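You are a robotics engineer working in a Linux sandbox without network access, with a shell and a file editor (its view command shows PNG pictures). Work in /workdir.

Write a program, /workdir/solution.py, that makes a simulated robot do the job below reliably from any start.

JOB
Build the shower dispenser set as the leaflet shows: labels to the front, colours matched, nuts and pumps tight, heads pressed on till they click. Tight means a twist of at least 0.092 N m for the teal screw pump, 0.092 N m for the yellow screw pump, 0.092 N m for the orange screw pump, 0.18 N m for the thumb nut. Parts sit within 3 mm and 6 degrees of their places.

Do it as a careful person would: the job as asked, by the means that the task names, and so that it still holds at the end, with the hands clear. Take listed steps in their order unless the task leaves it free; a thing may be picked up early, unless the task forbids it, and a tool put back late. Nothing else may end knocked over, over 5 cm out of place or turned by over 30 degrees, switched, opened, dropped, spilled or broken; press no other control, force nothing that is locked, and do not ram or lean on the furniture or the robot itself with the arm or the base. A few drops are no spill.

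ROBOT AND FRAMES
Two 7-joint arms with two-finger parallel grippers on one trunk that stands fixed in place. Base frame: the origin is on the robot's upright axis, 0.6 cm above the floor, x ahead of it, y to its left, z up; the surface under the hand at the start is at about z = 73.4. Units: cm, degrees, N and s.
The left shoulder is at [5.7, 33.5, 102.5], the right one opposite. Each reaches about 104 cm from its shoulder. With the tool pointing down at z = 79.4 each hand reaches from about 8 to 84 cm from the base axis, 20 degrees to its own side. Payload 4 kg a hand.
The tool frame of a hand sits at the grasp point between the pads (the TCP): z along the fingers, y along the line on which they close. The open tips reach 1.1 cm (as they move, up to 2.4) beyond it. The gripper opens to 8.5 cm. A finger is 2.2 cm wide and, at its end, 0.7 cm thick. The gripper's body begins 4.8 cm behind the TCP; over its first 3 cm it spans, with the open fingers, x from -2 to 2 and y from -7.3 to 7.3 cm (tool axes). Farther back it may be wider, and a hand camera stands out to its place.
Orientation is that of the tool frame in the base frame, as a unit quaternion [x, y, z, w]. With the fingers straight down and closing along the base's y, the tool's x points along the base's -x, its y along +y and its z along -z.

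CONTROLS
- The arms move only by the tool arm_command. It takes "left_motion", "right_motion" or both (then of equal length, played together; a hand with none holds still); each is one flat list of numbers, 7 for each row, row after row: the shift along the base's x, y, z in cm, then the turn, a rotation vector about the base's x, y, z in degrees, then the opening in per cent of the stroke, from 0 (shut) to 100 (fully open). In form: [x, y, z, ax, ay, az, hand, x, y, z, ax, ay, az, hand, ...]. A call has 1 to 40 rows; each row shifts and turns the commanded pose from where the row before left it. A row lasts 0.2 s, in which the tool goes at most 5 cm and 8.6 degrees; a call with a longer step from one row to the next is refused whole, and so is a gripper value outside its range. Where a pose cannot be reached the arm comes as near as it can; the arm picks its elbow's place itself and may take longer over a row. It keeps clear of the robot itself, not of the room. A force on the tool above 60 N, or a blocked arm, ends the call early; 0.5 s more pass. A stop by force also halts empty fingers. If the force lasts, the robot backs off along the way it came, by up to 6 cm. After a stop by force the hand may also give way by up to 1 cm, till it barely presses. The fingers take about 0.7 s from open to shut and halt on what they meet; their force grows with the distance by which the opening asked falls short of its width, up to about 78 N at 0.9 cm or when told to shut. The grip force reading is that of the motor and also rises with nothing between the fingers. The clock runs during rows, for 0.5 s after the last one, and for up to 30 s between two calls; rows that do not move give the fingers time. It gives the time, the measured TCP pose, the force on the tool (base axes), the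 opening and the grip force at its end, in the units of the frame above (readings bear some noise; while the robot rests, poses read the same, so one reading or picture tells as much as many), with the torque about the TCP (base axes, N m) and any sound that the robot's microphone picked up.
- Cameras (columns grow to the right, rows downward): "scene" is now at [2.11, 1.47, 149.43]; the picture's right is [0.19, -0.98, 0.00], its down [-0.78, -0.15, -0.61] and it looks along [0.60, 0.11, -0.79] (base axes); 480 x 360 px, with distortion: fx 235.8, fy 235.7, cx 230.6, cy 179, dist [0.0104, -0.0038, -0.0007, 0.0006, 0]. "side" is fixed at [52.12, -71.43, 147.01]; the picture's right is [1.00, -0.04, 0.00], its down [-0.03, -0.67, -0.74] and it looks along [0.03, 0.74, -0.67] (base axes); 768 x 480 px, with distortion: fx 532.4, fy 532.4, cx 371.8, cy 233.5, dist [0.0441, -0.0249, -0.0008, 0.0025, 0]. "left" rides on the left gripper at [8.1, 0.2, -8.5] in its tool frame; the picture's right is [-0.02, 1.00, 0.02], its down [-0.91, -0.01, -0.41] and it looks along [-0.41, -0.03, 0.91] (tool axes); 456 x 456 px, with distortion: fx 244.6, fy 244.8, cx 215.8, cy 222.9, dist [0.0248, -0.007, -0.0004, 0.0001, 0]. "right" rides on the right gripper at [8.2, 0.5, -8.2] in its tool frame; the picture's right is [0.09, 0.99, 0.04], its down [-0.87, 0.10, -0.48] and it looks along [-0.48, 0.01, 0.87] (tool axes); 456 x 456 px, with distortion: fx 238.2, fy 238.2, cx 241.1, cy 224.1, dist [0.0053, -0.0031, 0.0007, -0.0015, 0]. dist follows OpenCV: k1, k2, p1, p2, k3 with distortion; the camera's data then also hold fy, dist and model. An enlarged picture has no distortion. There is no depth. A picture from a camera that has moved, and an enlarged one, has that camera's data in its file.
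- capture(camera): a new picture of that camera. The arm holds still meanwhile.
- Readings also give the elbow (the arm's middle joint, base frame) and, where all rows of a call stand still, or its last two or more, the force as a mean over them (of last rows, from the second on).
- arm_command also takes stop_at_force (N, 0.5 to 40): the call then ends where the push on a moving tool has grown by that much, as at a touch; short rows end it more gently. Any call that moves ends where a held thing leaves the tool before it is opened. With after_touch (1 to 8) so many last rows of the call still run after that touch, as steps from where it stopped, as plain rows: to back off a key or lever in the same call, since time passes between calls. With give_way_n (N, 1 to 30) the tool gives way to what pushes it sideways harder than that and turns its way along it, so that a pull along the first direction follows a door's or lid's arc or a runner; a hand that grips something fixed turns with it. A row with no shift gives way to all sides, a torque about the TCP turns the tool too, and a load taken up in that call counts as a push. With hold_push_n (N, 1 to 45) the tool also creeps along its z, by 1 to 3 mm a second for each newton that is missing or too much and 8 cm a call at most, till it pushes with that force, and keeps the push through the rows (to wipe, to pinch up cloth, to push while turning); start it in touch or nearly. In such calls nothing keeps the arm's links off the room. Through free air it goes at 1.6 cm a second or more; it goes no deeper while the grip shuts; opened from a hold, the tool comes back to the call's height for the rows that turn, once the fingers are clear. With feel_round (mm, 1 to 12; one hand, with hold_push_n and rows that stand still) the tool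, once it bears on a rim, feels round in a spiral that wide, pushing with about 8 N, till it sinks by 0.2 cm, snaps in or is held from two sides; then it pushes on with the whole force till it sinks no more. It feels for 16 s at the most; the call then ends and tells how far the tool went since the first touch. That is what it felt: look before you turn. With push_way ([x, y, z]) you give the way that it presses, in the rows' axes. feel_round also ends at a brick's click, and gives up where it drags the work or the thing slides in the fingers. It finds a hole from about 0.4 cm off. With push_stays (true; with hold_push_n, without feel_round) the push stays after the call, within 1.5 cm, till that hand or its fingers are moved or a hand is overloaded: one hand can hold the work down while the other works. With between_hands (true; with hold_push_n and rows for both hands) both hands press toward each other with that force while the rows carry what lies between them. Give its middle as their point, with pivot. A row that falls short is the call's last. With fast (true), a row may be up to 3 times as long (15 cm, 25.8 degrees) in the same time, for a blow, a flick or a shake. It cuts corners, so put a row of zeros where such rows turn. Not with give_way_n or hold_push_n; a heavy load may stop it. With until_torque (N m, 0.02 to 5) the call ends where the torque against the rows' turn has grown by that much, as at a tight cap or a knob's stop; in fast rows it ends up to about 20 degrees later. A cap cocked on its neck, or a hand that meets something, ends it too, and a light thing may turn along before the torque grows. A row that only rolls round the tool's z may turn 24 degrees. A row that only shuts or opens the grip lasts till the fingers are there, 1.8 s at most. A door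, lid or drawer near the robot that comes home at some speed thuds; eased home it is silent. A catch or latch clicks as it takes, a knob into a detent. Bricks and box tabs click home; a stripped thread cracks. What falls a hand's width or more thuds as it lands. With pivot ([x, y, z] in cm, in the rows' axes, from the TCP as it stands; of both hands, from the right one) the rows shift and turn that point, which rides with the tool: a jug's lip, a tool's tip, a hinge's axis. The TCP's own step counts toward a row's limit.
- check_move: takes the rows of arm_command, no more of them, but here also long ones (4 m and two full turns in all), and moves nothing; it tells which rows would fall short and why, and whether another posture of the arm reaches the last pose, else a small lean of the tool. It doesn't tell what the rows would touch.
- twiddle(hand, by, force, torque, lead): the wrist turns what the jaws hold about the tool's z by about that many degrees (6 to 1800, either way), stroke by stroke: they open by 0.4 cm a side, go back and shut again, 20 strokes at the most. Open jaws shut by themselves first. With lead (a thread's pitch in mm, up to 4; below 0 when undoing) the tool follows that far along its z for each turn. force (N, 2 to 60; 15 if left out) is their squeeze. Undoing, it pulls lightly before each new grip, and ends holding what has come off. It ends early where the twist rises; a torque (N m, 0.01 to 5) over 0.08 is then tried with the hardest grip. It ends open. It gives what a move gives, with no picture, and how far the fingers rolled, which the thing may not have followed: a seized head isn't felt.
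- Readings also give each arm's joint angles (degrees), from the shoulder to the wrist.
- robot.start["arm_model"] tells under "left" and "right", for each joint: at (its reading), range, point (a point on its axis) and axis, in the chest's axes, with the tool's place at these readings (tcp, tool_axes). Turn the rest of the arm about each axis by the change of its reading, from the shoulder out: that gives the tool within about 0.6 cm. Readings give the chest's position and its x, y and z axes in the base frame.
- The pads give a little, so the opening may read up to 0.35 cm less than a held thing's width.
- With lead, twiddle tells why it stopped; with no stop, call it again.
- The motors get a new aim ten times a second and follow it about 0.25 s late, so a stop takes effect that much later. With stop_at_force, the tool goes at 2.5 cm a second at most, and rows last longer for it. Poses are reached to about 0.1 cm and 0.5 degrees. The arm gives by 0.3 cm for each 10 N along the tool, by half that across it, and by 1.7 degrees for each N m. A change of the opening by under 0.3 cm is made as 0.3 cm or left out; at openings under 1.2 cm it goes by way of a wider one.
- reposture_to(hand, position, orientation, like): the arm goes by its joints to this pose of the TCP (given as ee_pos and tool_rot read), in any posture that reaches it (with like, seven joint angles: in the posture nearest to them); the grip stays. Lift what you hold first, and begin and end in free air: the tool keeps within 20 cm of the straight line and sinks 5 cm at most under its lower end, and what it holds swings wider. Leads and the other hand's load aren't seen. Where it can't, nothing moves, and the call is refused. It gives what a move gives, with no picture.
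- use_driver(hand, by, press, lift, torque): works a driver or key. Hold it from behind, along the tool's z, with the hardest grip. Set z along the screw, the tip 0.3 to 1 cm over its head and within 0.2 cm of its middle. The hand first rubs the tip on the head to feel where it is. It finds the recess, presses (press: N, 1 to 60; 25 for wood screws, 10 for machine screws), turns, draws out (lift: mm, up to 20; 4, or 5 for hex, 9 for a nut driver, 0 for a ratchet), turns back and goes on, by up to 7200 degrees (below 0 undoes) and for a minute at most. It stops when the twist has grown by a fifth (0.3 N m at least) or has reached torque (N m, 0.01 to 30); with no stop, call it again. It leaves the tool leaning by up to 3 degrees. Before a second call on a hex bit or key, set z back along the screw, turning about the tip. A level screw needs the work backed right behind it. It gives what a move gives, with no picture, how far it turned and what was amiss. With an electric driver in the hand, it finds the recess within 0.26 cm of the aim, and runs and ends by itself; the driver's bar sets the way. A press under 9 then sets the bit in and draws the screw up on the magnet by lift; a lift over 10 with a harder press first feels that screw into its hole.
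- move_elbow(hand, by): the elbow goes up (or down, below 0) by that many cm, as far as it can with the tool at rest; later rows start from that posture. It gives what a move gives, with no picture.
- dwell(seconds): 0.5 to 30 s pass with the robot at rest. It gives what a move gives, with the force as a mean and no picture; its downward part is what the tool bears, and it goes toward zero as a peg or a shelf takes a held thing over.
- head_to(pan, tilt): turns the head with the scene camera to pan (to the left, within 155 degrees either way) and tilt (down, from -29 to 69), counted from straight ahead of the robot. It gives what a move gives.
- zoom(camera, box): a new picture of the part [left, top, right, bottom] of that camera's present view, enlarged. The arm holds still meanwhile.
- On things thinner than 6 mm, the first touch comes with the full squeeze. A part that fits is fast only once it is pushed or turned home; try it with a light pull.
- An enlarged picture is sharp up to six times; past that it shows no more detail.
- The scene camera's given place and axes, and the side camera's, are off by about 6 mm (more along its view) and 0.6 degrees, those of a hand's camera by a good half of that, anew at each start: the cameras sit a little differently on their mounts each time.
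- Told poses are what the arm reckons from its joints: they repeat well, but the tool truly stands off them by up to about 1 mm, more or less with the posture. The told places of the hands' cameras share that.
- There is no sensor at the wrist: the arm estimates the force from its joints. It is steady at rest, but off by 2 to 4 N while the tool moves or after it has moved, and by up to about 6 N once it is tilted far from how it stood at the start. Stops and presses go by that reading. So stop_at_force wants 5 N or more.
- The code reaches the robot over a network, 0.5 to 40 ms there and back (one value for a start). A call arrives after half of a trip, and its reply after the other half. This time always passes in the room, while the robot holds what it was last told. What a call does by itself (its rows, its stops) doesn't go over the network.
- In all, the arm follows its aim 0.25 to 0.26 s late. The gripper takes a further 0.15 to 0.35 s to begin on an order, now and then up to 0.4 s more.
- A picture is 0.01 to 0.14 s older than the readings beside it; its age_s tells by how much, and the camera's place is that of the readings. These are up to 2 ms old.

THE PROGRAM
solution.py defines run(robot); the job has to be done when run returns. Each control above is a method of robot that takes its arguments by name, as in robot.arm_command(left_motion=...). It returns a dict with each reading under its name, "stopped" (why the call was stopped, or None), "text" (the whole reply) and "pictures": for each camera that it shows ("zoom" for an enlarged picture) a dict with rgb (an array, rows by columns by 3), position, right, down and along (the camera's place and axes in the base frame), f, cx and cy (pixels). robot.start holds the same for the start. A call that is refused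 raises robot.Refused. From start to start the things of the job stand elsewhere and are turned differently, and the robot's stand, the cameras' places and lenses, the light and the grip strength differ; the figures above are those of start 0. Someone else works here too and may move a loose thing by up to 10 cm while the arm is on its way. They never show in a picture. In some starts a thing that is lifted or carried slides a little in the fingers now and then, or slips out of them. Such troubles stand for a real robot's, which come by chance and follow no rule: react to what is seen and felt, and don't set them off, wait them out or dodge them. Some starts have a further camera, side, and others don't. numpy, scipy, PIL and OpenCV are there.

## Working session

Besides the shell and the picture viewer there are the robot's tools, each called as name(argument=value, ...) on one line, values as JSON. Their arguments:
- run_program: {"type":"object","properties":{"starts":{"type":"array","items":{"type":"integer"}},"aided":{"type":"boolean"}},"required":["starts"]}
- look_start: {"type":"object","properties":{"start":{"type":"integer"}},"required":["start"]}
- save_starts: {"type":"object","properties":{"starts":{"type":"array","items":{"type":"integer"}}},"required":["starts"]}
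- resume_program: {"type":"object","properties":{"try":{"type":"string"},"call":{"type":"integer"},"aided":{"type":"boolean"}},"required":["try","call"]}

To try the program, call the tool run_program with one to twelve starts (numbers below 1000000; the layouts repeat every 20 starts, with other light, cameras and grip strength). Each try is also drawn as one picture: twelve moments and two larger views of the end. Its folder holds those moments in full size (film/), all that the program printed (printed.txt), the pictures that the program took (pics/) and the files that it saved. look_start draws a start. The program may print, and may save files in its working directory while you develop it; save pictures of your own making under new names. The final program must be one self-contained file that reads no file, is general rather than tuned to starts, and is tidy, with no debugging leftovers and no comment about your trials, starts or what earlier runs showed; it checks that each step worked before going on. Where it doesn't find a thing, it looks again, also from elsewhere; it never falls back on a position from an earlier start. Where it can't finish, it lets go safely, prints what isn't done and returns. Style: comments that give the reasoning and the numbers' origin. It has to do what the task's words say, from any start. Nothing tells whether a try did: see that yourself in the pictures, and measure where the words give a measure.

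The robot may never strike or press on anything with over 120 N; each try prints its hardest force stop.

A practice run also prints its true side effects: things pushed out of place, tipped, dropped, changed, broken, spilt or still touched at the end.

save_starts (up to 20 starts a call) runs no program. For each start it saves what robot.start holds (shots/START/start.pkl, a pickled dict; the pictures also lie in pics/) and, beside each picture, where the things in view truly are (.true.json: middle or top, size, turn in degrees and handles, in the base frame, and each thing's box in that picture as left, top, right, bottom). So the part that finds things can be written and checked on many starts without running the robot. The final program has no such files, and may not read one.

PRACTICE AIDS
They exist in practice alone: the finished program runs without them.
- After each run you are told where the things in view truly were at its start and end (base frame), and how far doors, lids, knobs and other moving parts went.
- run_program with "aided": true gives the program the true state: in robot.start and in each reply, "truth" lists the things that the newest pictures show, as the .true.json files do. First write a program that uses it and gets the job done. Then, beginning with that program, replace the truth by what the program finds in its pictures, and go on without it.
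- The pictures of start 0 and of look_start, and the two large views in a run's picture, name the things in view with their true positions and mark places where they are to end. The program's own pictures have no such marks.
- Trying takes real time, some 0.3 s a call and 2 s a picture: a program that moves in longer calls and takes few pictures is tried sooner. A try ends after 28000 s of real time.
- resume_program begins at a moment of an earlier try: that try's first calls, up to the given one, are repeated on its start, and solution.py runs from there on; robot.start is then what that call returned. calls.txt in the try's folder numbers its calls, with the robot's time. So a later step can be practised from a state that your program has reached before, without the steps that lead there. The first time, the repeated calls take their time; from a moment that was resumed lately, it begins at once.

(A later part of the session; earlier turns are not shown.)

```bash
cd /workdir && cat src/c_edges.py
```

```text
# ---------------------------------------------------------------- edge models

class Shape:
    """A thing in its own frame: points on its edges, and solids that hide what lies behind them."""

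    def __init__(self, core=None, halo=None):
        self.core, self.halo = core, halo       # points that show the thing's own colour, and points that must not
        self.samples = np.zeros((0, 11))        # place, direction, outward way, rounding, weight
        self.boxes, self.drums = [], []

    def _add(self, places, ways, weight, rounding=0.0, outward=(0, 0, 0)):
        count = len(places)
        for side in {rounding, -rounding}:
            columns = [places, np.broadcast_to(ways, (count, 3)), np.broadcast_to(outward, (count, 3)),
                       np.full((count, 1), side), np.full((count, 1), weight)]
            self.samples = np.vstack([self.samples, np.hstack(columns)])

    def line(self, a, b, count, weight=1.0, rounding=0.0, outward=(0, 0, 0)):
        """A straight edge. With a rounding, a to b is the axis of a rod whose outline is meant."""
        a, b = np.array(a, float), np.array(b, float)
        places = a + np.outer((np.arange(count) + 0.7) / (count + 0.4), b - a)
        self._add(places, unit(b - a), weight, rounding, unit(np.array(outward, float)))

    def frame(self, half_x, half_y, z, counts, at=(0, 0), weight=1.0, rounding=0.0, facing=1):
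        """Four level edges; rounded ones belong to the top (facing 1) or the foot (-1) of a block."""
        half_x, half_y, z = half_x - rounding, half_y - rounding, z - facing * rounding
        x, y = at
        for s in (-1, 1):
            self.line((x - half_x, y + s * half_y, z), (x + half_x, y + s * half_y, z), counts[0],
                      weight, rounding, (0, s, facing))
            self.line((x + s * half_x, y - half_y, z), (x + s * half_x, y + half_y, z), counts[1],
                      weight, rounding, (s, 0, facing))

    def ring(self, radius, z, count, at=(0, 0), weight=1.0):
        angles = 2 * np.pi * np.arange(count) / count
        spokes = np.stack([np.cos(angles), np.sin(angles), 0 * angles], 1)
        self._add(spokes * radius + [*at, z], np.cross(UP, spokes), weight)

    def box(self, half_x, half_y, foot, top, at=(0, 0)):
        self.boxes.append(np.array([[at[0] - half_x, at[1] - half_y, foot], [at[0] + half_x, at[1] + half_y, top]]))

    def drum(self, radius, foot, top, count, at=(0, 0), weight=1.0):
        """An upright cylinder: a solid, and its two flanks as edges."""
        self.drums.append((np.array(at, float), radius, foot, top))
        self.line((*at, foot), (*at, top), count, weight, radius)

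    def holding(self, other, place):
        """This shape with another one added at a place."""
        shape = Shape(self.core, self.halo)
        shape.samples = np.vstack([self.samples, other.samples + np.pad(place, (0, 8))])
        shape.boxes = self.boxes + [box + place for box in other.boxes]
        shape.drums = self.drums + [(at + place[:2], radius, foot + place[2], top + place[2])
                                    for at, radius, foot, top in other.drums]
        return shape

    def hides(self, points, eye, swell=-0.03):
        """Which points have one of the solids, grown by `swell`, between them and the eye."""
        ray = eye - points
        ray[np.abs(ray) < 1e-9] = 1e-9
        hidden = np.zeros(len(points), bool)

        def crosses(low, high):
            a, b = (low - swell - points) / ray, (high + swell - points) / ray
            return np.maximum(np.minimum(a, b).max(1), 0) < np.minimum(np.maximum(a, b).min(1), 1)

        if not (self.boxes or self.drums) or not crosses(*self.corners[[0, -1]]).any():
            return hidden
        for low, high in self.boxes:
            hidden |= crosses(low, high)
        for at, radius, foot, top in self.drums:
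            off, flat = points[:, :2] - at, (ray[:, :2] ** 2).sum(1)
            nearest = -(off * ray[:, :2]).sum(1) / flat
            half = np.sqrt(np.maximum(nearest ** 2 - ((off ** 2).sum(1) - (radius + swell) ** 2) / flat, 0))
            a, b = (foot - swell - points[:, 2]) / ray[:, 2], (top + swell - points[:, 2]) / ray[:, 2]
            enter = np.maximum(np.maximum(nearest - half, np.minimum(a, b)), 0)
            hidden |= enter < np.minimum(np.minimum(nearest + half, np.maximum(a, b)), 1)
        return hidden

    def distance(self, points):
        """From each point to the nearest solid, below 0 inside one."""
        beyond = [np.maximum(low - points, points - high) for low, high in self.boxes]
        beyond += [np.stack([norm(points[:, :2] - at) - radius, foot - points[:, 2], points[:, 2] - top], 1)
                   for at, radius, foot, top in self.drums]
        beyond = np.array(beyond)
        return (norm(np.maximum(beyond, 0)) + np.minimum(beyond.max(2), 0)).min(0)

    def corners(self):
        """The corners of the box round all solids."""
        ends = np.vstack(self.boxes + [[[*(at - radius), foot], [*(at + radius), top]] for at, radius, foot, top in self.drums])
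        return np.array(list(itertools.product(*zip(ends.min(0), ends.max(0)))))

    def outline(self, eye):
        """Places, directions and weights of the edges as seen from the eye; hidden ones weigh nothing."""
        places, ways, outward = self.samples[:, 0:3], self.samples[:, 3:6], self.samples[:, 6:9]
        rounding, weights = self.samples[:, 9:10], self.samples[:, 10]
        offset = rounding * unit(np.cross(ways, eye - places))
        outermost = (offset * outward).sum(1) >= 0.7 * norm(offset) * norm(outward)
        places = places + offset
        return places, ways, weights * (outermost & ~self.hides(places, eye))


class Body:
    """A shape at a pose and a size."""

    def __init__(self, shape, pose, size=1.0):
        self.shape, self.pose, self.size = shape, pose, size

    def __call__(self, points):
        return self.pose(np.asarray(points, float) * self.size)

    def local(self, points):
        return self.pose.inv()(points) / self.size

    def at(self, pose):
        return Body(self.shape, pose, self.size)

    @property
    def corners(self):
        return self(self.shape.corners)

    def distance(self, points):
        return self.shape.distance(self.local(points)) * self.size

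    @property
    def middle(self):
        return self(self.shape.core.mean(0))

    @property
    def foot(self):
        """The height of its lowest point."""
        edges = self.shape.samples
        level = norm((edges[:, 3:6] @ self.pose.R.T)[:, :2])
        return (self(edges[:, :3])[:, 2] - self.size * abs(edges[:, 9]) * level).min()

    def around(self, margin):
        return np.vstack([self.corners + margin * way for way in np.vstack([np.eye(3), -np.eye(3)])])

    def put_on(self, z):
        return self.at(self.pose.raised(z - self.foot))

    def hides(self, points, eye, swell):
        return self.shape.hides(self.local(points), self.local(eye), swell)

    def trace(self, view):
        """The edges in a view: places, pixels, normals in the picture and weights (0 where hidden)."""
        places, ways, weights = self.shape.outline(self.local(view.pose.p))
        places = self(places)
        pixels = view.project(places)
        along = unit(view.project(places + 0.01 * ways @ self.pose.R.T) - pixels)
        weights[weights > 0] *= view.shows(places[weights > 0])
        return places, pixels, along[:, ::-1] * [1, -1], weights


def sample(image, pixels):
    """Values of an image at an array of pixel places, 0 outside it."""
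    flat = np.asarray(pixels, np.float32).reshape(-1, 2)
    count = len(flat)
    rows = np.resize(flat, (count // 1024 + 1, 1024, 2))        # remap wants a map of modest sides
    values = cv2.remap(image, rows, None, cv2.INTER_LINEAR)
    return values.reshape(-1, *image.shape[2:])[:count].reshape(pixels.shape[:-1] + image.shape[2:])


class Edges:
    """Colour gradients of a picture, with the level below which they are only grain."""

    def __init__(self, rgb):
        smooth = cv2.GaussianBlur(rgb.astype(np.float32), (0, 0), 0.8)
        self.dx = cv2.Sobel(smooth, cv2.CV_32F, 1, 0, scale=1 / 8)
        self.dy = cv2.Sobel(smooth, cv2.CV_32F, 0, 1, scale=1 / 8)
        self.grain = 1.0 + 1.5 * float(np.median(norm(self.dx[::4, ::4])))
        self.fields = {}

    def nearest(self, pixels, normals, reach):
        """Along each normal: the way to the likeliest edge within reach, and its clearness (0 to 1)."""
        steps = np.arange(-np.ceil(reach) - 1, np.ceil(reach) + 2)
        along = normals[:, ::-1] * [1, -1]
        spots = (pixels[:, None, None] + steps[:, None, None] * normals[:, None, None]
                 + np.array([-2.0, 0, 2.0])[:, None] * along[:, None, None])
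        dx, dy = sample(self.dx, spots).mean(2), sample(self.dy, spots).mean(2)
        across = norm(dx * normals[:, None, :1] + dy * normals[:, None, 1:])
        askew = norm(dx * along[:, None, :1] + dy * along[:, None, 1:])[:, 1:-1]
        before, peak, after = across[:, :-2], across[:, 1:-1], across[:, 2:]
        clear = peak ** 2 / (peak ** 2 + (1.5 * self.grain) ** 2) * ((peak >= before) & (peak > after))
        # A sharpened picture rings beside strong edges, so much weaker neighbours count for less.
        clear *= (askew < 0.5 * peak) * np.minimum(1, 3 * peak / (peak.max(1, keepdims=True) + 1e-6))
        best = np.argmax(clear * np.exp(-(steps[1:-1] / reach) ** 2), 1)
        rows = np.arange(len(best))
        a, b, c = before[rows, best], peak[rows, best], after[rows, best]
        return steps[best + 1] + np.clip((c - a) / np.maximum(2 * (2 * b - a - c), 1e-6), -1, 1), clear[rows, best]

    def field(self, blur):
        """Thin edges as vectors at twice their angle, spread by `blur` pixels and at most 1 long."""
        if 0 not in self.fields:
            xx, yy, xy = (self.dx ** 2).sum(2), (self.dy ** 2).sum(2), (self.dx * self.dy).sum(2)
            doubled = np.dstack([xx - yy, 2 * xy])
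            power = norm(doubled)
            angle = np.arctan2(doubled[..., 1], doubled[..., 0]) / 2
            here = np.dstack(np.meshgrid(*map(np.arange, power.shape[::-1])))
            normal = np.dstack([np.cos(angle), np.sin(angle)])
            ridge = (power >= sample(power, here + normal)) & (power > sample(power, here - normal))
            self.fields[0] = (doubled * (ridge / (power + (2 * self.grain) ** 2))[..., None]).astype(np.float32)
        blur = 1.25 ** round(np.log(max(blur, 1.0)) / np.log(1.25))     # few steps, as each is kept
        if blur not in self.fields:
            spread = cv2.GaussianBlur(self.fields[0], (0, 0), blur) * np.float32(blur * 2.5)
            self.fields[blur] = spread / np.maximum(norm(spread), 1)[..., None]
        return self.fields[blur]


# ---------------------------------------------------------------- fitting a body to pictures
#
# A "doubt" lists how far off a first guess may be: shifts along x, y, z (cm), turns about
# x, y, z (degrees) and the size (a fraction). A zero keeps that figure as it is.

def changed(body, change, pivot):
    return Body(body.shape, body.pose.turned(change[3:6], pivot).moved(change[:3]), body.size * (1 + change[6]))


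def pixels_per_cm(view, places):
    return view.f / max(float(np.median((places - view.pose.p) @ view.pose.R[:, 2])), 1.0)


def match(body, view, changes, pivot, blur, paint=None, most=160):
    """How well the body, changed in each of these ways, lies on edges (and on its own colour)."""
    places, _, normals, weights = body.trace(view)
    chosen = np.flatnonzero(weights)
    if len(chosen) < 8:
        return np.zeros(len(changes))
    chosen = chosen[np.linspace(0, len(chosen) - 1, min(most, len(chosen))).astype(int)]
    turns = Rotation.from_rotvec(changes[:, 3:6], degrees=True).as_matrix().transpose(0, 2, 1)

    def spots(points):
        grown = (points - body.pose.p) * (1 + changes[:, 6, None, None]) + body.pose.p
        return view.project((grown - pivot) @ turns + pivot + changes[:, None, :3])

    x, y = normals[chosen].T
    field = sample(view.edges.field(blur * pixels_per_cm(view, places[chosen])), spots(places[chosen]))
    agreement = np.maximum(field[..., 0] * (x * x - y * y) + field[..., 1] * 2 * x * y, 0)
    score = agreement @ weights[chosen] / weights[chosen].sum()
    if paint:
        score = (score + sample(view.paints[paint], spots(body(body.shape.core))).mean(1)) / 2
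        if body.shape.halo is not None:
            score -= sample(view.paints[paint], spots(body(body.shape.halo))).mean(1) / 2
    return score


def search(body, views, doubt, pivot, paint, count=1200):
    """The best few poses within the doubt: random tries, narrowed round the best as the blur shrinks."""
    radius = np.percentile(norm(body(body.shape.samples[:, :3]) - pivot), 80)
    lever = np.array([1, 1, 1, *[np.radians(radius)] * 3, radius])      # cm that a unit of each change moves an edge
    finest = 1.2 / max(pixels_per_cm(view, body.pose.p[None]) for view in views)
    blur = max((doubt * lever).max() / 7, finest)
    random = np.random.default_rng(0)
    changes = np.vstack([np.zeros(7), random.uniform(-1, 1, (2 * count, 7)) * doubt])
    for _ in range(2 + int(np.log(blur / finest) / np.log(1.6) + 0.99)):
        scores = sum(match(body, view, changes, pivot, max(blur, finest), paint) for view in views)
        best = []
        for change in changes[np.argsort(-scores)[:300]]:
            if len(best) < 12 and all(norm((change - other) * lever) > blur for other in best):
                best.append(change)
        steps = random.normal(size=(count, 7)) * np.minimum(doubt / 2, blur / lever) * random.uniform(0.3, 1.3, (count, 1))
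        changes = np.clip(np.vstack([best, np.resize(best, (count, 7)) + steps]), -1.3 * doubt, 1.3 * doubt)
        blur = max(blur / 1.6, 0.7 * finest)
    distinct = [change for change in best if norm((change - best[0]) * lever) > 2.5 * finest]
    return best[:1] + distinct[:2]


def misfits(body, view, reach):
    """Compare the body's edges with the nearest ones in the view. For each visible edge point, returns its place,
    its misfit, what a shift of the point along x, y and z does to that, its weight and the clearness of its edge.
    """
    places, pixels, normals, weights = body.trace(view)
    places, pixels, normals, weights = (a[weights > 0] for a in (places, pixels, normals, weights))
    if len(places) < 8:
        return np.zeros((0, 3)), np.zeros(0), np.zeros((0, 3)), np.zeros(0), np.zeros(0)
    miss, clear = view.edges.nearest(pixels, normals, reach)
    slant = -((pixels - view.centre) * normals).sum(1, keepdims=True)
    pull = np.hstack([view.f * normals, slant]) @ view.pose.R.T / ((places - view.pose.p) @ view.pose.R[:, 2:])
    # One unit of misfit: a pixel, or the 0.02 cm to which models and arm poses are good.
    unit_miss = max(1.0, 0.02 * pixels_per_cm(view, places))
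    return places, miss / unit_miss, pull / unit_miss, weights, clear


def effects(places, pull, pivot, origin):
    """What each of the seven figures of a change does to the misfits."""
    return np.hstack([pull, np.radians(np.cross(places - pivot, pull)), (pull * (places - origin)).sum(1, keepdims=True)])


def robust_step(rows, misses, trust, reach, doubt, change):
    """The change, improved by least squares that ignore far misses, and the weight left to each miss."""
    free, step = doubt > 0, np.zeros(len(doubt))
    prior, used = 1 / doubt[free] ** 2, rows[:, free]
    for _ in range(6):
        weights = trust / (1 + ((misses - rows @ step) / (0.6 * reach)) ** 2) ** 2
        step[free] = np.linalg.solve(used.T @ (used * weights[:, None]) + np.diag(prior),
                                     used.T @ (weights * misses) - prior * change[free])
    return change + step, weights


def polish(body, views, doubt, pivot, change):
    """Pull the body onto the nearest edges. Returns it and the share of its edges found."""
    for reach in (4, 3, 2, 2):
        now = changed(body, change, pivot)
        places, misses, pull, weights, clear = map(np.concatenate, zip(*(misfits(now, view, reach) for view in views)))
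        if not len(places):
            return body, 0.0
        rows = effects(places, pull, pivot + change[:3], now.pose.p)
        change, found = robust_step(rows, misses, weights * clear, reach, doubt, change)
    return changed(body, change, pivot), float(found.sum() / weights.sum())


def align(body, views, doubt, pivot=None, paint=None):
    """Fit a body to the views. Returns it with the share of its edges that were found."""
    doubt = np.array(doubt, float)
    pivot = body.pose.p if pivot is None else np.asarray(pivot, float)
    return max((polish(body, views, doubt, pivot, change) for change in search(body, views, doubt, pivot, paint)),
               key=lambda fitted: fitted[1])


def adjust_cameras(body, cameras):
    """Fit a body on the table and the hand cameras' mounts together.

    Each camera comes as its views of its own pads and of the body. The pads fix its place, but its aim only
    to 0.3 degrees; views of one body from all round fix the aim. Returns the body, and each camera's
    correction in its tool frame.
    """
    # The unknowns: a change of the body, one of each camera, and the arm's own error at each view.
    doubt = np.r_[[1, 1, 1, 0, 0, 2, 0.03], ([0.5] * 6 + [0]) * len(cameras),
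                  [0.03] * 3 * sum(len(views) for _, views in cameras)]
    change = np.zeros(len(doubt))

    def correction(k):
        return Pose(change[7 * k:7 * k + 3], turn(change[7 * k + 3:7 * k + 6]))

    for reach in (5, 4, 3, 2, 2, 2):
        now, terms, column = changed(body, change[:7], body.pose.p), [], 7 + 7 * len(cameras)
        for k, (pad_views, views) in enumerate(cameras, 1):
            for view in pad_views + views:
                of_body, seen = view in views, copy.copy(view)
                seen.pose = view.tool @ correction(k) @ view.tool.inv() @ view.pose
                if of_body:
                    seen.pose = seen.pose.moved(change[column:column + 3])
                places, misses, pull, weights, clear = misfits(now if of_body else Body(pads_shape(view.width), view.tool), seen, reach)
                rows = np.zeros((len(places), len(change)))
                rows[:, 7 * k:7 * k + 7] = -effects(view.tool.inv()(places), pull @ view.tool.R, 0, 0)
                if of_body:
                    rows[:, :7], rows[:, column:column + 3] = effects(places, pull, now.pose.p, now.pose.p), -pull
                    column += 3
                terms.append((rows, misses, weights * clear * (1 if of_body else 0.3)))
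        change, _ = robust_step(*map(np.concatenate, zip(*terms)), reach, doubt, change)
    return changed(body, change[:7], body.pose.p), [correction(k + 1) for k in range(len(cameras))]
```

```bash
cd /workdir && cat src/d_shapes.py; cat dev/log.py; cat env.py t17.py t18.py t19.py t13.py
```

```text
# ---------------------------------------------------------------- the things

def pads_shape(width):
    """The edges of both finger pads that the hand's own camera sees, in the tool frame."""
    shape, tip = Shape(), tip_reach(width)
    heel, bend = tip - 3.75, tip - 0.5
    for side in (-1, 1):
        face, seam, back = (side * (width / 2 + depth) for depth in (0, 0.16, 0.665))
        for x, y in ((1.095, seam), (1.095, back), (-1.11, face)):
            shape.line((x, y, heel), (x, y, bend), 20)
        shape.line((-0.6, face, tip), (0.6, face, tip), 10)
        shape.line((0.595, face, bend), (0.595, back, bend), 10, 1, 0.5, (1, 0, 1))
        shape.line((1.095, seam, heel), (1.095, back, heel), 10)
        shape.line((-1.11, face, heel), (-1.11, seam, heel), 3)
    return shape


@functools.cache
def hand_balls(width):
    """Balls (rows of centre and radius) that cover the fingers, their links, the wrist and the camera."""
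    tip, half = tip_reach(width), width / 2
    rods = [((0, 0, -11), (0, 0, -14), 4.2), ((0, 0, -17), (0, 0, -31), 5.0),
            ((8.3, 0, -10), (7, 0, -13), 3.0), ((6, -2.5, -18), (6, 2.5, -18), 3.0)]
    for side in (-1, 1):
        rods.append(((0, side * (half + 0.55), tip - 1.4), (0, side * (half + 0.85), tip - 3.6), 0.62))
        for x in (-0.75, 0, 0.75):
            rods.append(((x, side * (half + 0.33), tip - 0.4), (x, side * (half + 0.33), tip - 3.6), 0.35))
        for x in (-0.8, 0.8):
            knuckle = (x, side * (half + 2.3), tip - 5.2)
            rods += [((x, side * (half + 1), tip - 4.8), knuckle, 0.9), (knuckle, (x, side * 5.8, -8), 0.9)]
    return np.array([[*centre, radius] for a, b, radius in rods
                     for centre in np.linspace(a, b, int(norm(np.subtract(a, b)) / radius / 1.3) + 2)])


def hand_shape(width):
    """What the gripper hides from its camera, in the tool frame."""
    shape, tip = Shape(), tip_reach(width)
    shape.box(3.7, 4.2, -31.0, -7.5)
    for side in (-1, 1):
        shape.box(1.1, 0.34, tip - 3.8, tip, (0, side * (width / 2 + 0.33)))
        shape.box(0.8, 0.75, tip - 3.8, tip - 0.5, (0, side * (width / 2 + 0.75)))
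        shape.box(1.9, 1.7, -8.0, tip - 3.8, (0, side * (width / 2 + 1.7)))
    return shape


# The parts' measures (cm) were taken from close pictures of a set whose stand is 25.14 cm long.
# Sets differ by one common factor, which is fitted on the stand. Each frame has its origin in
# the middle of the part's foot, and the front toward -y.
PLATE = 0.98                # top of the stand's plate: floor of the pockets and of the dish's frame
DISH_Y, ROW_Y = -2.906, 2.81
PITCH, POST_X = 6.19, 11.026
DISH_FLOOR = 0.38
BAR_SEAT, BAR_THICK, STUD_TOP = 9.96, 0.5, 11.5
NECK_TOP = 10.81
RACK_TOP = 9.87
STEM_TOP, TUBE = 3.29, 8.5
PUMP_SEAT, HEAD_SEAT = 10.53, 12.92


def walls(shape, half_x, half_y, thick, top, at=(0, 0)):
    """Four walls round a hollow with these inner half sides."""
    for side in (-1, 1):
        shape.box(half_x + thick, thick / 2, 0, top, (at[0], at[1] + side * (half_y + thick / 2)))
        shape.box(thick / 2, half_y + thick, 0, top, (at[0] + side * (half_x + thick / 2), at[1]))


def lattice(xs, ys, zs):
    return np.array(list(itertools.product(xs, ys, zs)), float)


def stand_shape():
    """The floor is as dark as the stand, which is told from it by the bare table all round."""
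    shape = Shape(lattice((-11.7, -10, 10, 11.7), (-5, -3, -1, 1, 5), [PLATE]),
                  np.vstack([lattice((-15.5, 15.5), (-5, 0, 5), [0]), lattice((-12, -6, 0, 6, 12), (-9, 9), [0])]))
    shape.frame(12.57, 5.894, PLATE, (40, 24), rounding=0.19)
    shape.frame(12.57, 5.894, 0, (20, 12), rounding=0.19, facing=-1, weight=0.5)
    shape.box(12.47, 5.8, 0.05, PLATE - 0.04)
    shape.frame(8.8, 2.205, 1.17, (20, 8), (0, DISH_Y), 0.4)
    shape.frame(9.08, 2.485, 1.35, (20, 8), (0, DISH_Y), 0.4)
    walls(shape, 8.8, 2.205, 0.28, 1.17, (0, DISH_Y))
    for x in (-PITCH, 0, PITCH):
        shape.frame(2.576, 2.576, 3.49, (8, 8), (x, ROW_Y), 0.6)
        shape.frame(2.278, 2.278, 3.336, (8, 8), (x, ROW_Y), 0.4)
        walls(shape, 2.278, 2.278, 0.298, 3.336, (x, ROW_Y))
    for x in (-POST_X, POST_X):
        shape.drum(0.573, PLATE, BAR_SEAT, 20, (x, ROW_Y))
        shape.ring(0.573, BAR_SEAT, 16, (x, ROW_Y))
        shape.drum(0.293, BAR_SEAT, STUD_TOP - 0.1, 6, (x, ROW_Y))
        shape.ring(0.19, STUD_TOP, 8, (x, ROW_Y))
    return shape


def dish_shape():
    shape = Shape(lattice(np.linspace(-8, 8, 9), (-1.4, 0, 1.4), [0.9]))
    shape.frame(8.703, 2.131, 1.37, (40, 16))
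    shape.frame(8.41, 1.835, 1.27, (40, 16), weight=0.7)
    shape.frame(8.675, 2.1, 0.03, (30, 12), weight=0.5)
    shape.frame(8.41, 1.835, DISH_FLOOR, (30, 12), weight=0.4)
    walls(shape, 8.41, 1.835, 0.28, 1.27)
    shape.box(8.41, 1.835, 0, DISH_FLOOR)
    return shape


def grid_shape():
    shape = Shape(lattice(np.linspace(-7.8, 7.8, 9), (-1.248, 0, 1.248), [1.3]))
    for y in (-1.248, 0, 1.248):
        shape.frame(8.29, 0.47, 1.33, (30, 6), (0, y))
        shape.frame(8.29, 0.47, 0.42, (20, 4), (0, y), 0.4)
        shape.box(8.29, 0.47, 0.42, 1.33, (0, y))
    for x in (-6.73, 6.73):
        shape.frame(0.56, 1.77, 0.02, (4, 8), (x, 0), 0.5)
        shape.box(0.56, 1.77, 0, 0.42, (x, 0))
    return shape


def bar_shape():
    shape = Shape(lattice((-11.8, -9.5, -8.3, -3.1, 3.1, 8.3, 9.5, 11.8), (-1.3, 0, 1.3), [BAR_THICK]))
    shape.frame(12.266, 1.92, BAR_THICK, (50, 14))
    shape.frame(12.266, 1.92, 0, (40, 10), weight=0.5)
    shape.box(12.266, 1.92, 0, BAR_THICK)
    for x in (-PITCH, 0, PITCH):
        shape.ring(1.252, BAR_THICK, 30, (x, 0))
    for x in (-POST_X, POST_X):
        shape.ring(0.358, BAR_THICK, 16, (x, 0))
    return shape


def flask_shape():
    shape = Shape(np.vstack([lattice((-1.3, 0, 1.3), (-1.3, 0, 1.3), [8.8]), lattice((-1.3, 1.3), (-1.3, 1.3), [1])]))
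    half, rounding, shoulder = 2.21, 0.66, 8.98
    flat = half - rounding
    shape.frame(half, half, shoulder, (12, 12), rounding=rounding)
    shape.frame(half, half, 0, (8, 8), rounding=rounding, facing=-1, weight=0.4)
    for x, y in itertools.product((-flat, flat), repeat=2):
        shape.line((x, y, rounding), (x, y, shoulder - rounding), 20, 1, rounding, (x, y, 0))
    shape.box(half, flat, rounding, shoulder - rounding)
    shape.box(flat, half, rounding, shoulder - rounding)
    shape.box(flat, flat, 0, shoulder)
    shape.drum(1.165, shoulder, NECK_TOP, 8)
    shape.ring(1.128, NECK_TOP, 24)
    shape.ring(0.912, NECK_TOP, 24)
    return shape


def nut_shape():
    shape = Shape(lattice((-0.55, 0.55), (-0.55, 0.55), (0.3, 1.1)))
    shape.drum(1.18, 0, 1.16, 6)
    for z, weight in ((1.16, 1.0), (0, 0.5)):
        shape.ring(1.2, z, 48, weight=weight)
        shape.ring(0.396, z, 24, weight=weight)
    return shape


def pump_shape():
    shape = Shape(lattice((-0.8, 0.8), (-0.8, 0.8), (0.4, 1.3)))
    shape.drum(1.43, 0, 1.54, 8)
    shape.drum(1.252, 1.54, 1.74, 0)
    shape.ring(1.43, 0, 48, weight=0.6)
    shape.ring(1.43, 1.54, 48)
    shape.ring(1.252, 1.74, 48, weight=0.4)
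    shape.drum(0.39, 1.74, STEM_TOP - 0.1, 10)
    shape.ring(0.39, 1.74, 16)
    shape.ring(0.39, STEM_TOP - 0.1, 16, weight=0.6)
    shape.drum(0.55, -1.6, 0, 4, weight=0.6)
    shape.drum(0.22, -TUBE, -2.0, 14, weight=0.6)
    shape.ring(0.22, -TUBE, 4, weight=0.4)
    return shape


def head_shape():
    shape = Shape(np.vstack([lattice((-0.55, 0.55), (-0.55, 0.55), (0.4, 1.6)), lattice([0], (-1.7, -2.3, -2.9), [1.4])]))
    shape.drum(1.053, 0, 1.70, 8)
    shape.drum(0.917, 1.70, 1.83, 0)
    shape.ring(1.053, 0, 40, weight=0.5)
    shape.ring(0.53, 0, 16, weight=0.5)
    shape.ring(1.053, 1.70, 40, weight=0.5)
    shape.ring(0.917, 1.83, 40)
    for x, z in itertools.product((-1, 1), repeat=2):
        shape.line((0.238 * x, -1.2, 1.37 + 0.153 * z), (0.238 * x, -3.15, 1.37 + 0.153 * z), 14, 1, 0.12, (x, 0, z))
    for z in (-1, 1):
        shape.line((-0.238, -3.15, 1.37 + 0.153 * z), (0.238, -3.15, 1.37 + 0.153 * z), 5, 1, 0.12, (0, -1, z))
    shape.box(0.33, 1.11, 1.125, 1.615, (0, -2.11))
    return shape


def rack_shape():
    shape = Shape(lattice((-8.5, -3.1, 3.1, 8.5), (-1.5, 0, 1.5), [RACK_TOP]))
    for half_y, foot, top in ((3.33, 0, 0.97), (2.1, 9.16, RACK_TOP)):
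        shape.frame(9.19, half_y, top, (30, 10))
        shape.frame(9.19, half_y, foot, (20, 6), weight=0.5)
        shape.box(9.19, half_y, foot, top)
    for x in (-1, 1):
        shape.box(0.49, 2.1, 0, RACK_TOP, (8.7 * x, 0))
        for y in (-2.1, 2.1):
            shape.line((9.19 * x, y, 1), (9.19 * x, y, 9.2), 12)
            shape.line((8.21 * x, y, 1), (8.21 * x, y, 9.2), 12)
    return shape


def leaflet_shape():
    """The board lies in the x-y plane, its lower edge along x."""
    shape = Shape(np.vstack([lattice((-17, -2, 18), (2, 5, 8), [0]), lattice((-13.5, -4.5, 4.5), [23.5], [0])]))
    shape.frame(19.72, 14.1, 0, (40, 30), (0, 14.1))
    shape.frame(6.8, 3.15, 0, (24, 12), (9.5, 4.3))        # the dark view from above
    shape.box(19.72, 14.1, -4, 0, (0, 14.1))
    return shape


def carton_shape():
    """The carton of refill pouches: purple, but for a label over the lower part of its front."""
    shape = Shape(lattice((-5, -2.5, 0, 2.5, 5), (-3, 0, 2.5), [14.5]))
    for z, weight in ((0, 0.5), (15.6, 1.0)):
        shape.frame(6.63, 3.75, z, (14, 10), weight=weight)
    for x, y in itertools.product((-6.63, 6.63), (-3.75, 3.75)):
        shape.line((x, y, 0), (x, y, 15.6), 14)
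    shape.line((-6.63, -3.75, 12.5), (6.63, -3.75, 12.5), 14)
    shape.box(6.63, 3.75, 0, 15.6)
    return shape

np.set_printoptions(precision=2,suppress=True,linewidth=200)
import sys, traceback
_align=align; _N=[0]; _CALLS=[0]
def _draw(v,*bs):
    k=2 if v.rgb.shape[1]<700 else 1
    im=cv2.resize((255*(v.rgb/255.)**0.75).astype(np.uint8),None,fx=k,fy=k,interpolation=cv2.INTER_CUBIC)
    for b in bs:
        if b is None: continue
        _,pix,_,w=b.trace(v)
        for p in pix[w>0]: cv2.circle(im,tuple(int(x) for x in np.round(((p+.5)*k-.5)*16)),10*k,(255,0,0),-1,cv2.LINE_AA,4)
    return im
def align(body,views,doubt,pivot=None,paint=None):
    t=time.process_time(); b,q=_align(body,views,doubt,pivot,paint)
    who=sys._getframe(1).f_code.co_name
    if views[0].tool is None or who=='rated': return b,q
    _N[0]+=1
    print('   fit%03d %s q=%.2f'%(_N[0],who,q),'d',step_between(body.pose,b.pose),'at',b.pose.p,'yaw %.1f size %.3f %.1fs'%(b.pose.yaw,b.size,time.process_time()-t))
    cv2.imwrite('fit%03d.jpg'%_N[0],np.hstack([_draw(v,b) for v in views[:4]])[...,::-1])
    return b,q
_adj=adjust_cameras
def adjust_cameras(body,cams):
    b,c=_adj(body,cams); print('adjust z %.2f size %.4f'%(b.pose.p[2],b.size),[turn_of(x.R) for x in c]); return b,c
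_call=Link.call
VERBOSE=[False]
def _logged(self,name,**a):
    r=_call(self,name,**a); _CALLS[0]+=1
    if name not in('zoom','capture'):
        odd=[l for l in r['text'].split('\n') if not l.startswith(('t:','left_','right_','chest','head pan','left joints allow','right joints allow'))]
        side=a.get('hand') or ('left' if 'left_motion' in a else 'right')
        if odd or VERBOSE[0]: print('   #%d t=%.0f %s'%(_CALLS[0],r.get('t',0),name),{k:v for k,v in a.items() if 'motion' not in k},side[0],r.get(side+'_ee_pos'),'F',r.get(side+'_contact_force'),'M',r.get(side+'_moment'),'w',r.get(side+'_grip_width'),r.get(side+'_gripper_force'),' | '.join(odd).replace("the force on the tool changed by as much as was asked; the commanded pose now lies on the row's line, as far along as the tool got",'force'))
    return r
Link.call=_logged
def spy(cls,name,after):
    f=getattr(cls,name)
    def g(self,*a,**k):
        r=f(self,*a,**k); after(self,r,*a); return r
    setattr(cls,name,g)
def pp(p): return '%s yaw %.0f tilt %.0f'%(p.p,p.yaw,p.tilt)
_V={}
spy(Lookout,'overview',lambda s,r:_V.update(over=r))
def _survey(s,r):
    _N[0]+=1; v=_V['over']
    cv2.imwrite('fit%03d.jpg'%_N[0],_draw(v,*s.bench.bodies())[...,::-1]); pickle.dump(dumpv(v),open('over%03d.pkl'%_N[0],'wb'))
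    print('survey fit%03d'%_N[0],s.order,'missing',[t.name for t in s.bench.things if t.body is None],'doubtful',[t.name for t in s.doubtful])
spy(Lookout,'survey',_survey)
_unw=Arm.unwind
def _u(s,h):
    a=s.reading('joint angles'); _unw(s,h); print('UNWIND',s.side,a,s.reading('joint angles'))
Arm.unwind=_u
spy(Lookout,'locate_lying',lambda s,r,t,views,fallen,*a:print('%s(%d) %.2f'%(t.name,fallen,best_of(r)[1]),end='; '))
spy(Lookout,'recognise',lambda s,r,*a:print('best %.2f'%r[1],end='; '))
spy(Lookout,'tell_colours',lambda s,r,views:_V.update(views=views))
def _inspect(s,r,part,region,seat,least):
    if not any(s.viewpoints(np.r_[region.mean(0)[:2],s.bench.table],[22])): return
    _N[0]+=1; cv2.imwrite('fit%03d.jpg'%_N[0],np.hstack([_draw(v,r) for v in _V['views']])[...,::-1])
    pickle.dump(([dumpv(v) for v in _V['views']],part.name,region,state(s)),open('insp%03d.pkl'%_N[0],'wb'))
    print('inspect fit%03d'%_N[0],part.name,r and pp(r.pose))
spy(Lookout,'inspect',_inspect)
spy(Bench,'route',lambda s,r,arm,end:arm.load and print('   route',[tuple(int(x) for x in p.p-[0,0,s.table]) for p in [arm.pose]+r]))
spy(Lookout,'label_votes',lambda s,r,part,v:print('   votes',r,[round(float(f),2) for _,f in s.faces_shown(part.body,v.pose.p,v.shows)]))
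spy(Bench,'plan_move',lambda s,g,part,goals,*a:print('plan',part.name,g.arm.side,'cost %.1f w %.1f lean %.0f'%(g.cost,g.width,180-g.tool.tilt),'' if g.goal in goals else 'RELAY','to',pp(g.goal)))
spy(Bench,'plan_screwing',lambda s,r,*a:print('screw',r[0].arm.side,r[1],'lean %.0f'%(180-r[0].tool.tilt)))
spy(Job,'nip_up',lambda s,r,*a:print('   nip went %.0f twist %.2f'%r,'turned',[round(t.turned) for t in s.bench.things if t.turned]))
spy(Job,'lower',lambda s,r,arm,k,seat:print('   lower',r,step_between(s.aim(arm,seat),arm.pose),arm.reading('contact_force')))
spy(Job,'press_on',lambda s,r,arm,aim:print('   press',r,step_between(aim,arm.pose),arm.reading('contact_force')))
spy(Job,'sits',lambda s,r,part,place,*a:a or print('check',part.name,r,pp(s.seat_pose(Pose(place)).inv()@part.body.pose)))
def state(job):
    b=job.bench; f=lambda x:None if x is None else (x.pose.p,x.pose.R,x.size)
    return dict(top=b.top,table=b.table,stand=f(b.stand),order=job.order,things={p.name:(f(p.body),p.turned) for p in b.things},doubtful=[t.name for t in job.doubtful],last=job.last_seen,
      arms=[(a.correction.p,a.correction.R,a.told_mount.p,a.told_mount.R,a.opening,f(a.load),a.source and (a.source.p,a.source.R)) for a in job.arms],calls=_CALLS[0],
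      now={k:v for k,v in job.link.now.items() if k!='pictures'})
def save(job,tag):
    pickle.dump(state(job),open(f'state_{tag}.pkl','wb'))
    print('== saved',tag,'call',_CALLS[0],'t',job.link.now['t'])
def restore(robot,path,d=None):
    import os
    d=d or pickle.load(open(path,'rb')); now=dict(robot.start)
    robot.start.update(pickle.load(open(os.path.dirname(path)+'/start.pkl','rb'))); job=Job(robot); job.link.now.update(d['now']); job.link.now.update({k:v for k,v in now.items() if k!='pictures'})
    g=lambda sh,x:None if x is None else Body(sh,Pose(x[0],x[1]),x[2])
    b=job.bench; b.table=d['table']; b.top=d['top']; job.order=d['order']; job.last_seen=d['last']; shape=STAND.shape
    for name,place in job.steps():
        if name not in d['things']: shape=shape.holding(job.things[name].kind.shape,np.array(place)); b.things.remove(job.things[name])
    b.stand=g(shape,d['stand']); job.doubtful={job.things[n] for n in d['doubtful']}
    for p in b.things: p.body=g(p.kind.shape,d['things'][p.name][0]); p.turned=d['things'][p.name][1]
    left=[job.things[n] for n,_ in job.steps() if n in d['things']]
    for a,x in zip(job.arms,d['arms']):
        a.correction=Pose(x[0],x[1]); a.told_mount=Pose(x[2],x[3]); a.opening=x[4]; a.load=None if x[5] is None else g(left[0].kind.shape,x[5]); a.source=x[6] and Pose(*x[6])
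    _CALLS[0]=d['calls']
    return job
def quiet():
    sys.stdout=open('log.txt','w',buffering=1)
def say(*a):
    print(*a); print(*a,file=sys.__stderr__)
_inst=Job.install; _SB=[]
def _install(self,part,place):
    try: _inst(self,part,place)
    except Setback as e:
        _SB.append(f'{part.name}: {e}'); print('SETBACK',''.join(traceback.format_tb(e.__traceback__)[-3:]).replace('\n',' ')[:600])
        if isinstance(e,Slip): self.last_seen=e.place
        save(self,'sb%d'%len(_SB)); raise
    save(self,part.name.replace(' ','_'))
Job.install=_install
def finish(job,only=None):
    t0=time.time(); pickle.dump({k:v for k,v in job.link.robot.start.items()},open('start.pkl','wb'))
    try:
        if job.order is None: job.get_ready(); save(job,'ready')
        for name,place in job.steps():
            if job.things[name] in job.bench.things:
                job.persist(job.things[name],place)
                if name==only: break
        for a in job.arms: job.park(a)
        say('DONE',_SB,'%.0fs'%(time.time()-t0))
    except Exception as e:
        print(traceback.format_exc()); say('FAILED',repr(e),_SB)
import glob,sys
for _f in sorted(glob.glob('/workdir/src/*.py'))+['/workdir/dev/common.py']:
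    exec(compile(open(_f).read(),_f,'exec'))
def sheet(ims,out='pics/m.png',cols=4,size=None,labels=None):
    ims=[cv2.resize(i,(size,int(size*i.shape[0]/i.shape[1])),interpolation=cv2.INTER_AREA if size<i.shape[1] else cv2.INTER_CUBIC) if size else i for i in ims]
    w=max(i.shape[1] for i in ims);h=max(i.shape[0] for i in ims)
    W=np.zeros((h*((len(ims)+cols-1)//cols),w*min(cols,len(ims)),3),np.uint8)
    for k,i in enumerate(ims):
        i=np.ascontiguousarray(i).copy(); cv2.putText(i,str(labels[k] if labels else k),(3,14),0,0.5,(255,0,0),1)
        W[k//cols*h:k//cols*h+i.shape[0],k%cols*w:k%cols*w+i.shape[1]]=i
    cv2.imwrite(out,W[...,::-1])
def gam(i,g=0.6): return (255*(i/255.)**g).astype(np.uint8)
np.set_printoptions(precision=3,suppress=True,linewidth=170)
import json,os
def pic(path):
    d=json.load(open(path.replace('.png','.json'))); d['rgb']=cv2.imread(path)[...,::-1].copy(); return d
def over_from(folder,first):
    ps=[pic(f'{folder}/pics/{k:03d}_zoom.png') for k in range(first,first+6)]
    v=mosaic([View(p,told_pose(p)) for p in ps])
    v.paints=Paints(v.rgb, median_colour([v], lattice(range(45, 80, 2), range(-25, 50, 2), [74.0])))
    return v
def draw(v,*bs,k=None):
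    k=k or (2 if v.rgb.shape[1]<700 else 1)
    im=cv2.resize((255*(v.rgb/255.)**0.75).astype(np.uint8),None,fx=k,fy=k,interpolation=cv2.INTER_CUBIC)
    for b in bs:
        if b is None: continue
        _,pix,_,w=b.trace(v)
        for p in pix[w>0]: cv2.circle(im,tuple(int(x) for x in np.round(((p+.5)*k-.5)*16)),10*k,(255,0,0),-1,cv2.LINE_AA,4)
    return im
class Fake:
    class Refused(Exception): pass
    def __init__(self): self.start={}
_CALLS=[0]
_s=open('/workdir/dev/log.py').read(); exec(_s[_s.index('def restore('):_s.index('def quiet')])
def load_insp(run,n):
    path=f'/workdir/runs/{run}/insp{n:03d}.pkl'; vs,name,region,st=pickle.load(open(path,'rb'))
    job=restore(Fake(),path,st); part=job.things[name]; views=[loadv(d) for d in vs]
    for v in views: v.screens=[*job.bench.bodies(part.body),Body(hand_shape(v.width),v.tool)]
    job.tell_colours(views)
    return job,part,views,region,job.seat_pose(Pose(dict(job.steps())[name]))
def pp(p): return '%s yaw %.0f tilt %.0f'%(p.p.round(2),p.yaw,p.tilt)
from env import *
for a in sys.argv[1:]:
  run,_,ns=a.partition(':')
  for n in map(int,ns.split(',')) if ns else [int(f[-7:-4]) for f in sorted(glob.glob(f'runs/{run}/insp*.pkl'))]:
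    job,part,views,region,seat=load_insp(run,n); t=time.process_time()
    b,q=job.recognise(part,views,region,seat)
    print(run[-2:],n,part.name,'wide' if part.body is None else 'close','%.2f'%q,b and pp(b.pose),'%.0fs'%(time.process_time()-t),flush=True)
from env import *
ims=[]
for a in sys.argv[1:]:
    run,n=a.split(':'); job,part,views,region,seat=load_insp(run,int(n))
    b,q=job.recognise(part,views,region,seat); print(a,q,b and pp(b.pose))
    for v in views: ims+=[draw(v,b)]
    for v in views: ims+=[np.dstack([(v.paints[part.paint]*255).astype(np.uint8)]*3)]
sheet(ims,cols=6,size=320)
from env import *
exec(open('dev/aid.py').read())
for f in sorted(glob.glob('runs/008*/cap*.pkl')):
    d=pickle.load(open(f,'rb')); V=mosaic([loadv(x) for x in d['over']]); s=f.split('start')[1].split('/')[0]
    T=list({(t['name'],tuple(t['centre'])):t for t in d['truth']}.values())
    st=[t for t in T if 'stand' in t['name']][0]; size=st['size'][0]/25.14; z=st['foot_top_z'][0]
    r=Fake(); r.start=pickle.load(open(f'shots/{s}/start.pkl','rb')); job=Job(r); b=job.bench
    b.table=z; b.stand=Body(STAND.shape,tpose(st),size)
    V.paints=Paints(V.rgb, median_colour([V], lattice(range(45, 80, 2), range(-25, 50, 2), [z])))
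    seen,_=align(b.stand,[V],[2.5,2.5,1.5,0,0,2,0]); V.pose=b.stand.pose@seen.pose.inv()@V.pose
    sc={}; ll=job.locate_lying
    def spy(t,v,fallen):
        r=ll(t,v,fallen); sc.setdefault(t.name,[]).append(sorted({round(float(x[1]),2) for x in r if norm(x[0].pose.p-best_of(r)[0].pose.p)>2 or x[1]==best_of(r)[1]})[::-1][:2]); return r
    job.locate_lying=spy; t0=time.process_time()
    job.take_stock(V,b.things[1:],True); out=[]
    for th in b.things[2:]:
        c=[tpose(t) for t in T if NAMES.get(t['name'])==th.name or (t['name']=='thumb nut' and 'nut' in th.name)]
        e=min([norm(p.p-th.body.pose.p) for p in c],default=-1) if th.body else 99
        if e>0.6 or 'nut' in th.name or sc[th.name][0][0]<0.45: out.append('%s e%.1f %s'%(th.name,e,sc[th.name]))
    print(s,'; '.join(out),'%.0fs'%(time.process_time()-t0),flush=True)
from env import *
exec(open('dev/aid.py').read())
# offline: plan every step for every layout, from the true places
class Fake:
    class Refused(Exception): pass
def fake_job(s):
    r=Fake(); r.start=pickle.load(open(f'shots/{s}/start.pkl','rb')); job=Job(r)
    import json
    T=[]
    for f in glob.glob(f'shots/{s}/pics/*.true.json'):
        x=json.load(open(f)); T+=x if isinstance(x,list) else [v for v in x.values() if isinstance(v,list) and v and isinstance(v[0],dict)][0]
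    T=list({(t['name'],tuple(t['centre'])):t for t in T}.values())
    st=[t for t in T if 'stand' in t['name']][0]; size=st['size'][0]/25.14; b=job.bench
    b.stand=Body(STAND.shape,tpose(st),size); b.table=st['foot_top_z'][0]; nuts=['first thumb nut','second thumb nut']
    for t in T:
        n=nuts.pop(0) if t['name']=='thumb nut' else NAMES.get(t['name'])
        if n: job.things[n].body=Body(job.things[n].kind.shape,tpose(t),size)
    P=np.array([job.things[c+' pump'].body.pose.p for c in COLOURS if job.things[c+' pump'].body])
    if len(P)==3: job.things['rack'].body=Body(RACK.shape,upright([*P.mean(0)[:2],b.table],bearing(P[1]-P[0])),size)
    b.top=cv2.convexHull(np.vstack([x.corners for x in b.bodies()])[:,:2].astype(np.float32)); job.order=COLOURS
    return job
if __name__=='__main__':
  for s in range(0,20,3):
    job=fake_job(s); b=job.bench; out=[]; t0=time.time()
    for name,place in job.steps():
        part=job.things[name]; kind=part.kind
        if part.body is None: out.append('-'); part.body=Body(kind.shape,Pose(),b.stand.size)
        else:
            goals=[job.seat_pose(upright(place,y)) for y in range(0,360,360 if kind is FLASK else kind.period or 30)]
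            try:
                g=b.plan_move(part,goals,True)
                out.append('%s%.1f/%.0f%s'%(g.arm.side[0],g.cost,180-g.tool.tilt,'' if g.goal in goals else 'R')+('*' if abs(g.width/b.stand.size-kind.holds[0].width)>.1 else ''))
                arm=g.arm; st=g.tool.raised(kind.lift); n=job.link.now
                n[arm.side+'_ee_pos']=st.p; n[arm.side+'_tool_rot']=Rotation.from_matrix(st.R).as_quat(); n[arm.side+'_grip_width']=g.width
                n[arm.side+'_joint angles']=[0]*6+[(180-arm.roll(st))*arm.sign]
                arm.load=part.body.at(g.tool.inv()@part.body.pose); keep=part.body; part.body=None
                w=b.route(arm,g.goal.raised(kind.entry+1.5)@arm.load.pose.inv())
                out[-1]+='h%.0f%s'%(w[0](arm.load.corners)[:,2].min()-b.table,'+'*(len(w)-1)); arm.load=None; part.body=keep
            except Setback as e: out.append('NO')
        part.body=part.body.at(job.seat_pose(Pose(place)))
        if kind.lead:
            g,st=b.plan_screwing(part,None)
            if st<260 or g.tool.tilt<179: out[-1]+='(%d,%.0f)'%(st,180-g.tool.tilt)
        b.stand=Body(b.stand.shape.holding(kind.shape,np.array(place)),b.stand.pose,b.stand.size); b.things.remove(part)
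    print(s,' '.join(out).replace('/0',''),'%.0fs'%(time.time()-t0))
```

```bash
cd /workdir && cat mk; ls runs | tail -20; timeout 500 python t18.py 023_start43:133 023_start43:239 023_start43:157
```

```text
#!/bin/sh
cd /workdir; if [ -z "$1" ]; then cat src/*.py > solution.py; else cat src/*.py dev/common.py dev/aid.py dev/log.py dev/$1.py > solution.py; fi; python -c "import solution"
017_start2
017_start6
017_start8
018_start1
018_start2
018_start23
018_start29
018_start32
018_start35
019_start1
019_start2
019_start32
020_start32
021_start1
021_start2
021_start32
021_start6
022_start6
023_start43
023_start48
023_start43:133 0.38504812 [52.89 -4.68 78.04] yaw -62 tilt 65
023_start43:239 0.4428314 [54.91 -4.96 80.29] yaw 111 tilt 167
023_start43:157 0.5514125 [ 57.49 -10.47  78.03] yaw 173 tilt 60
```

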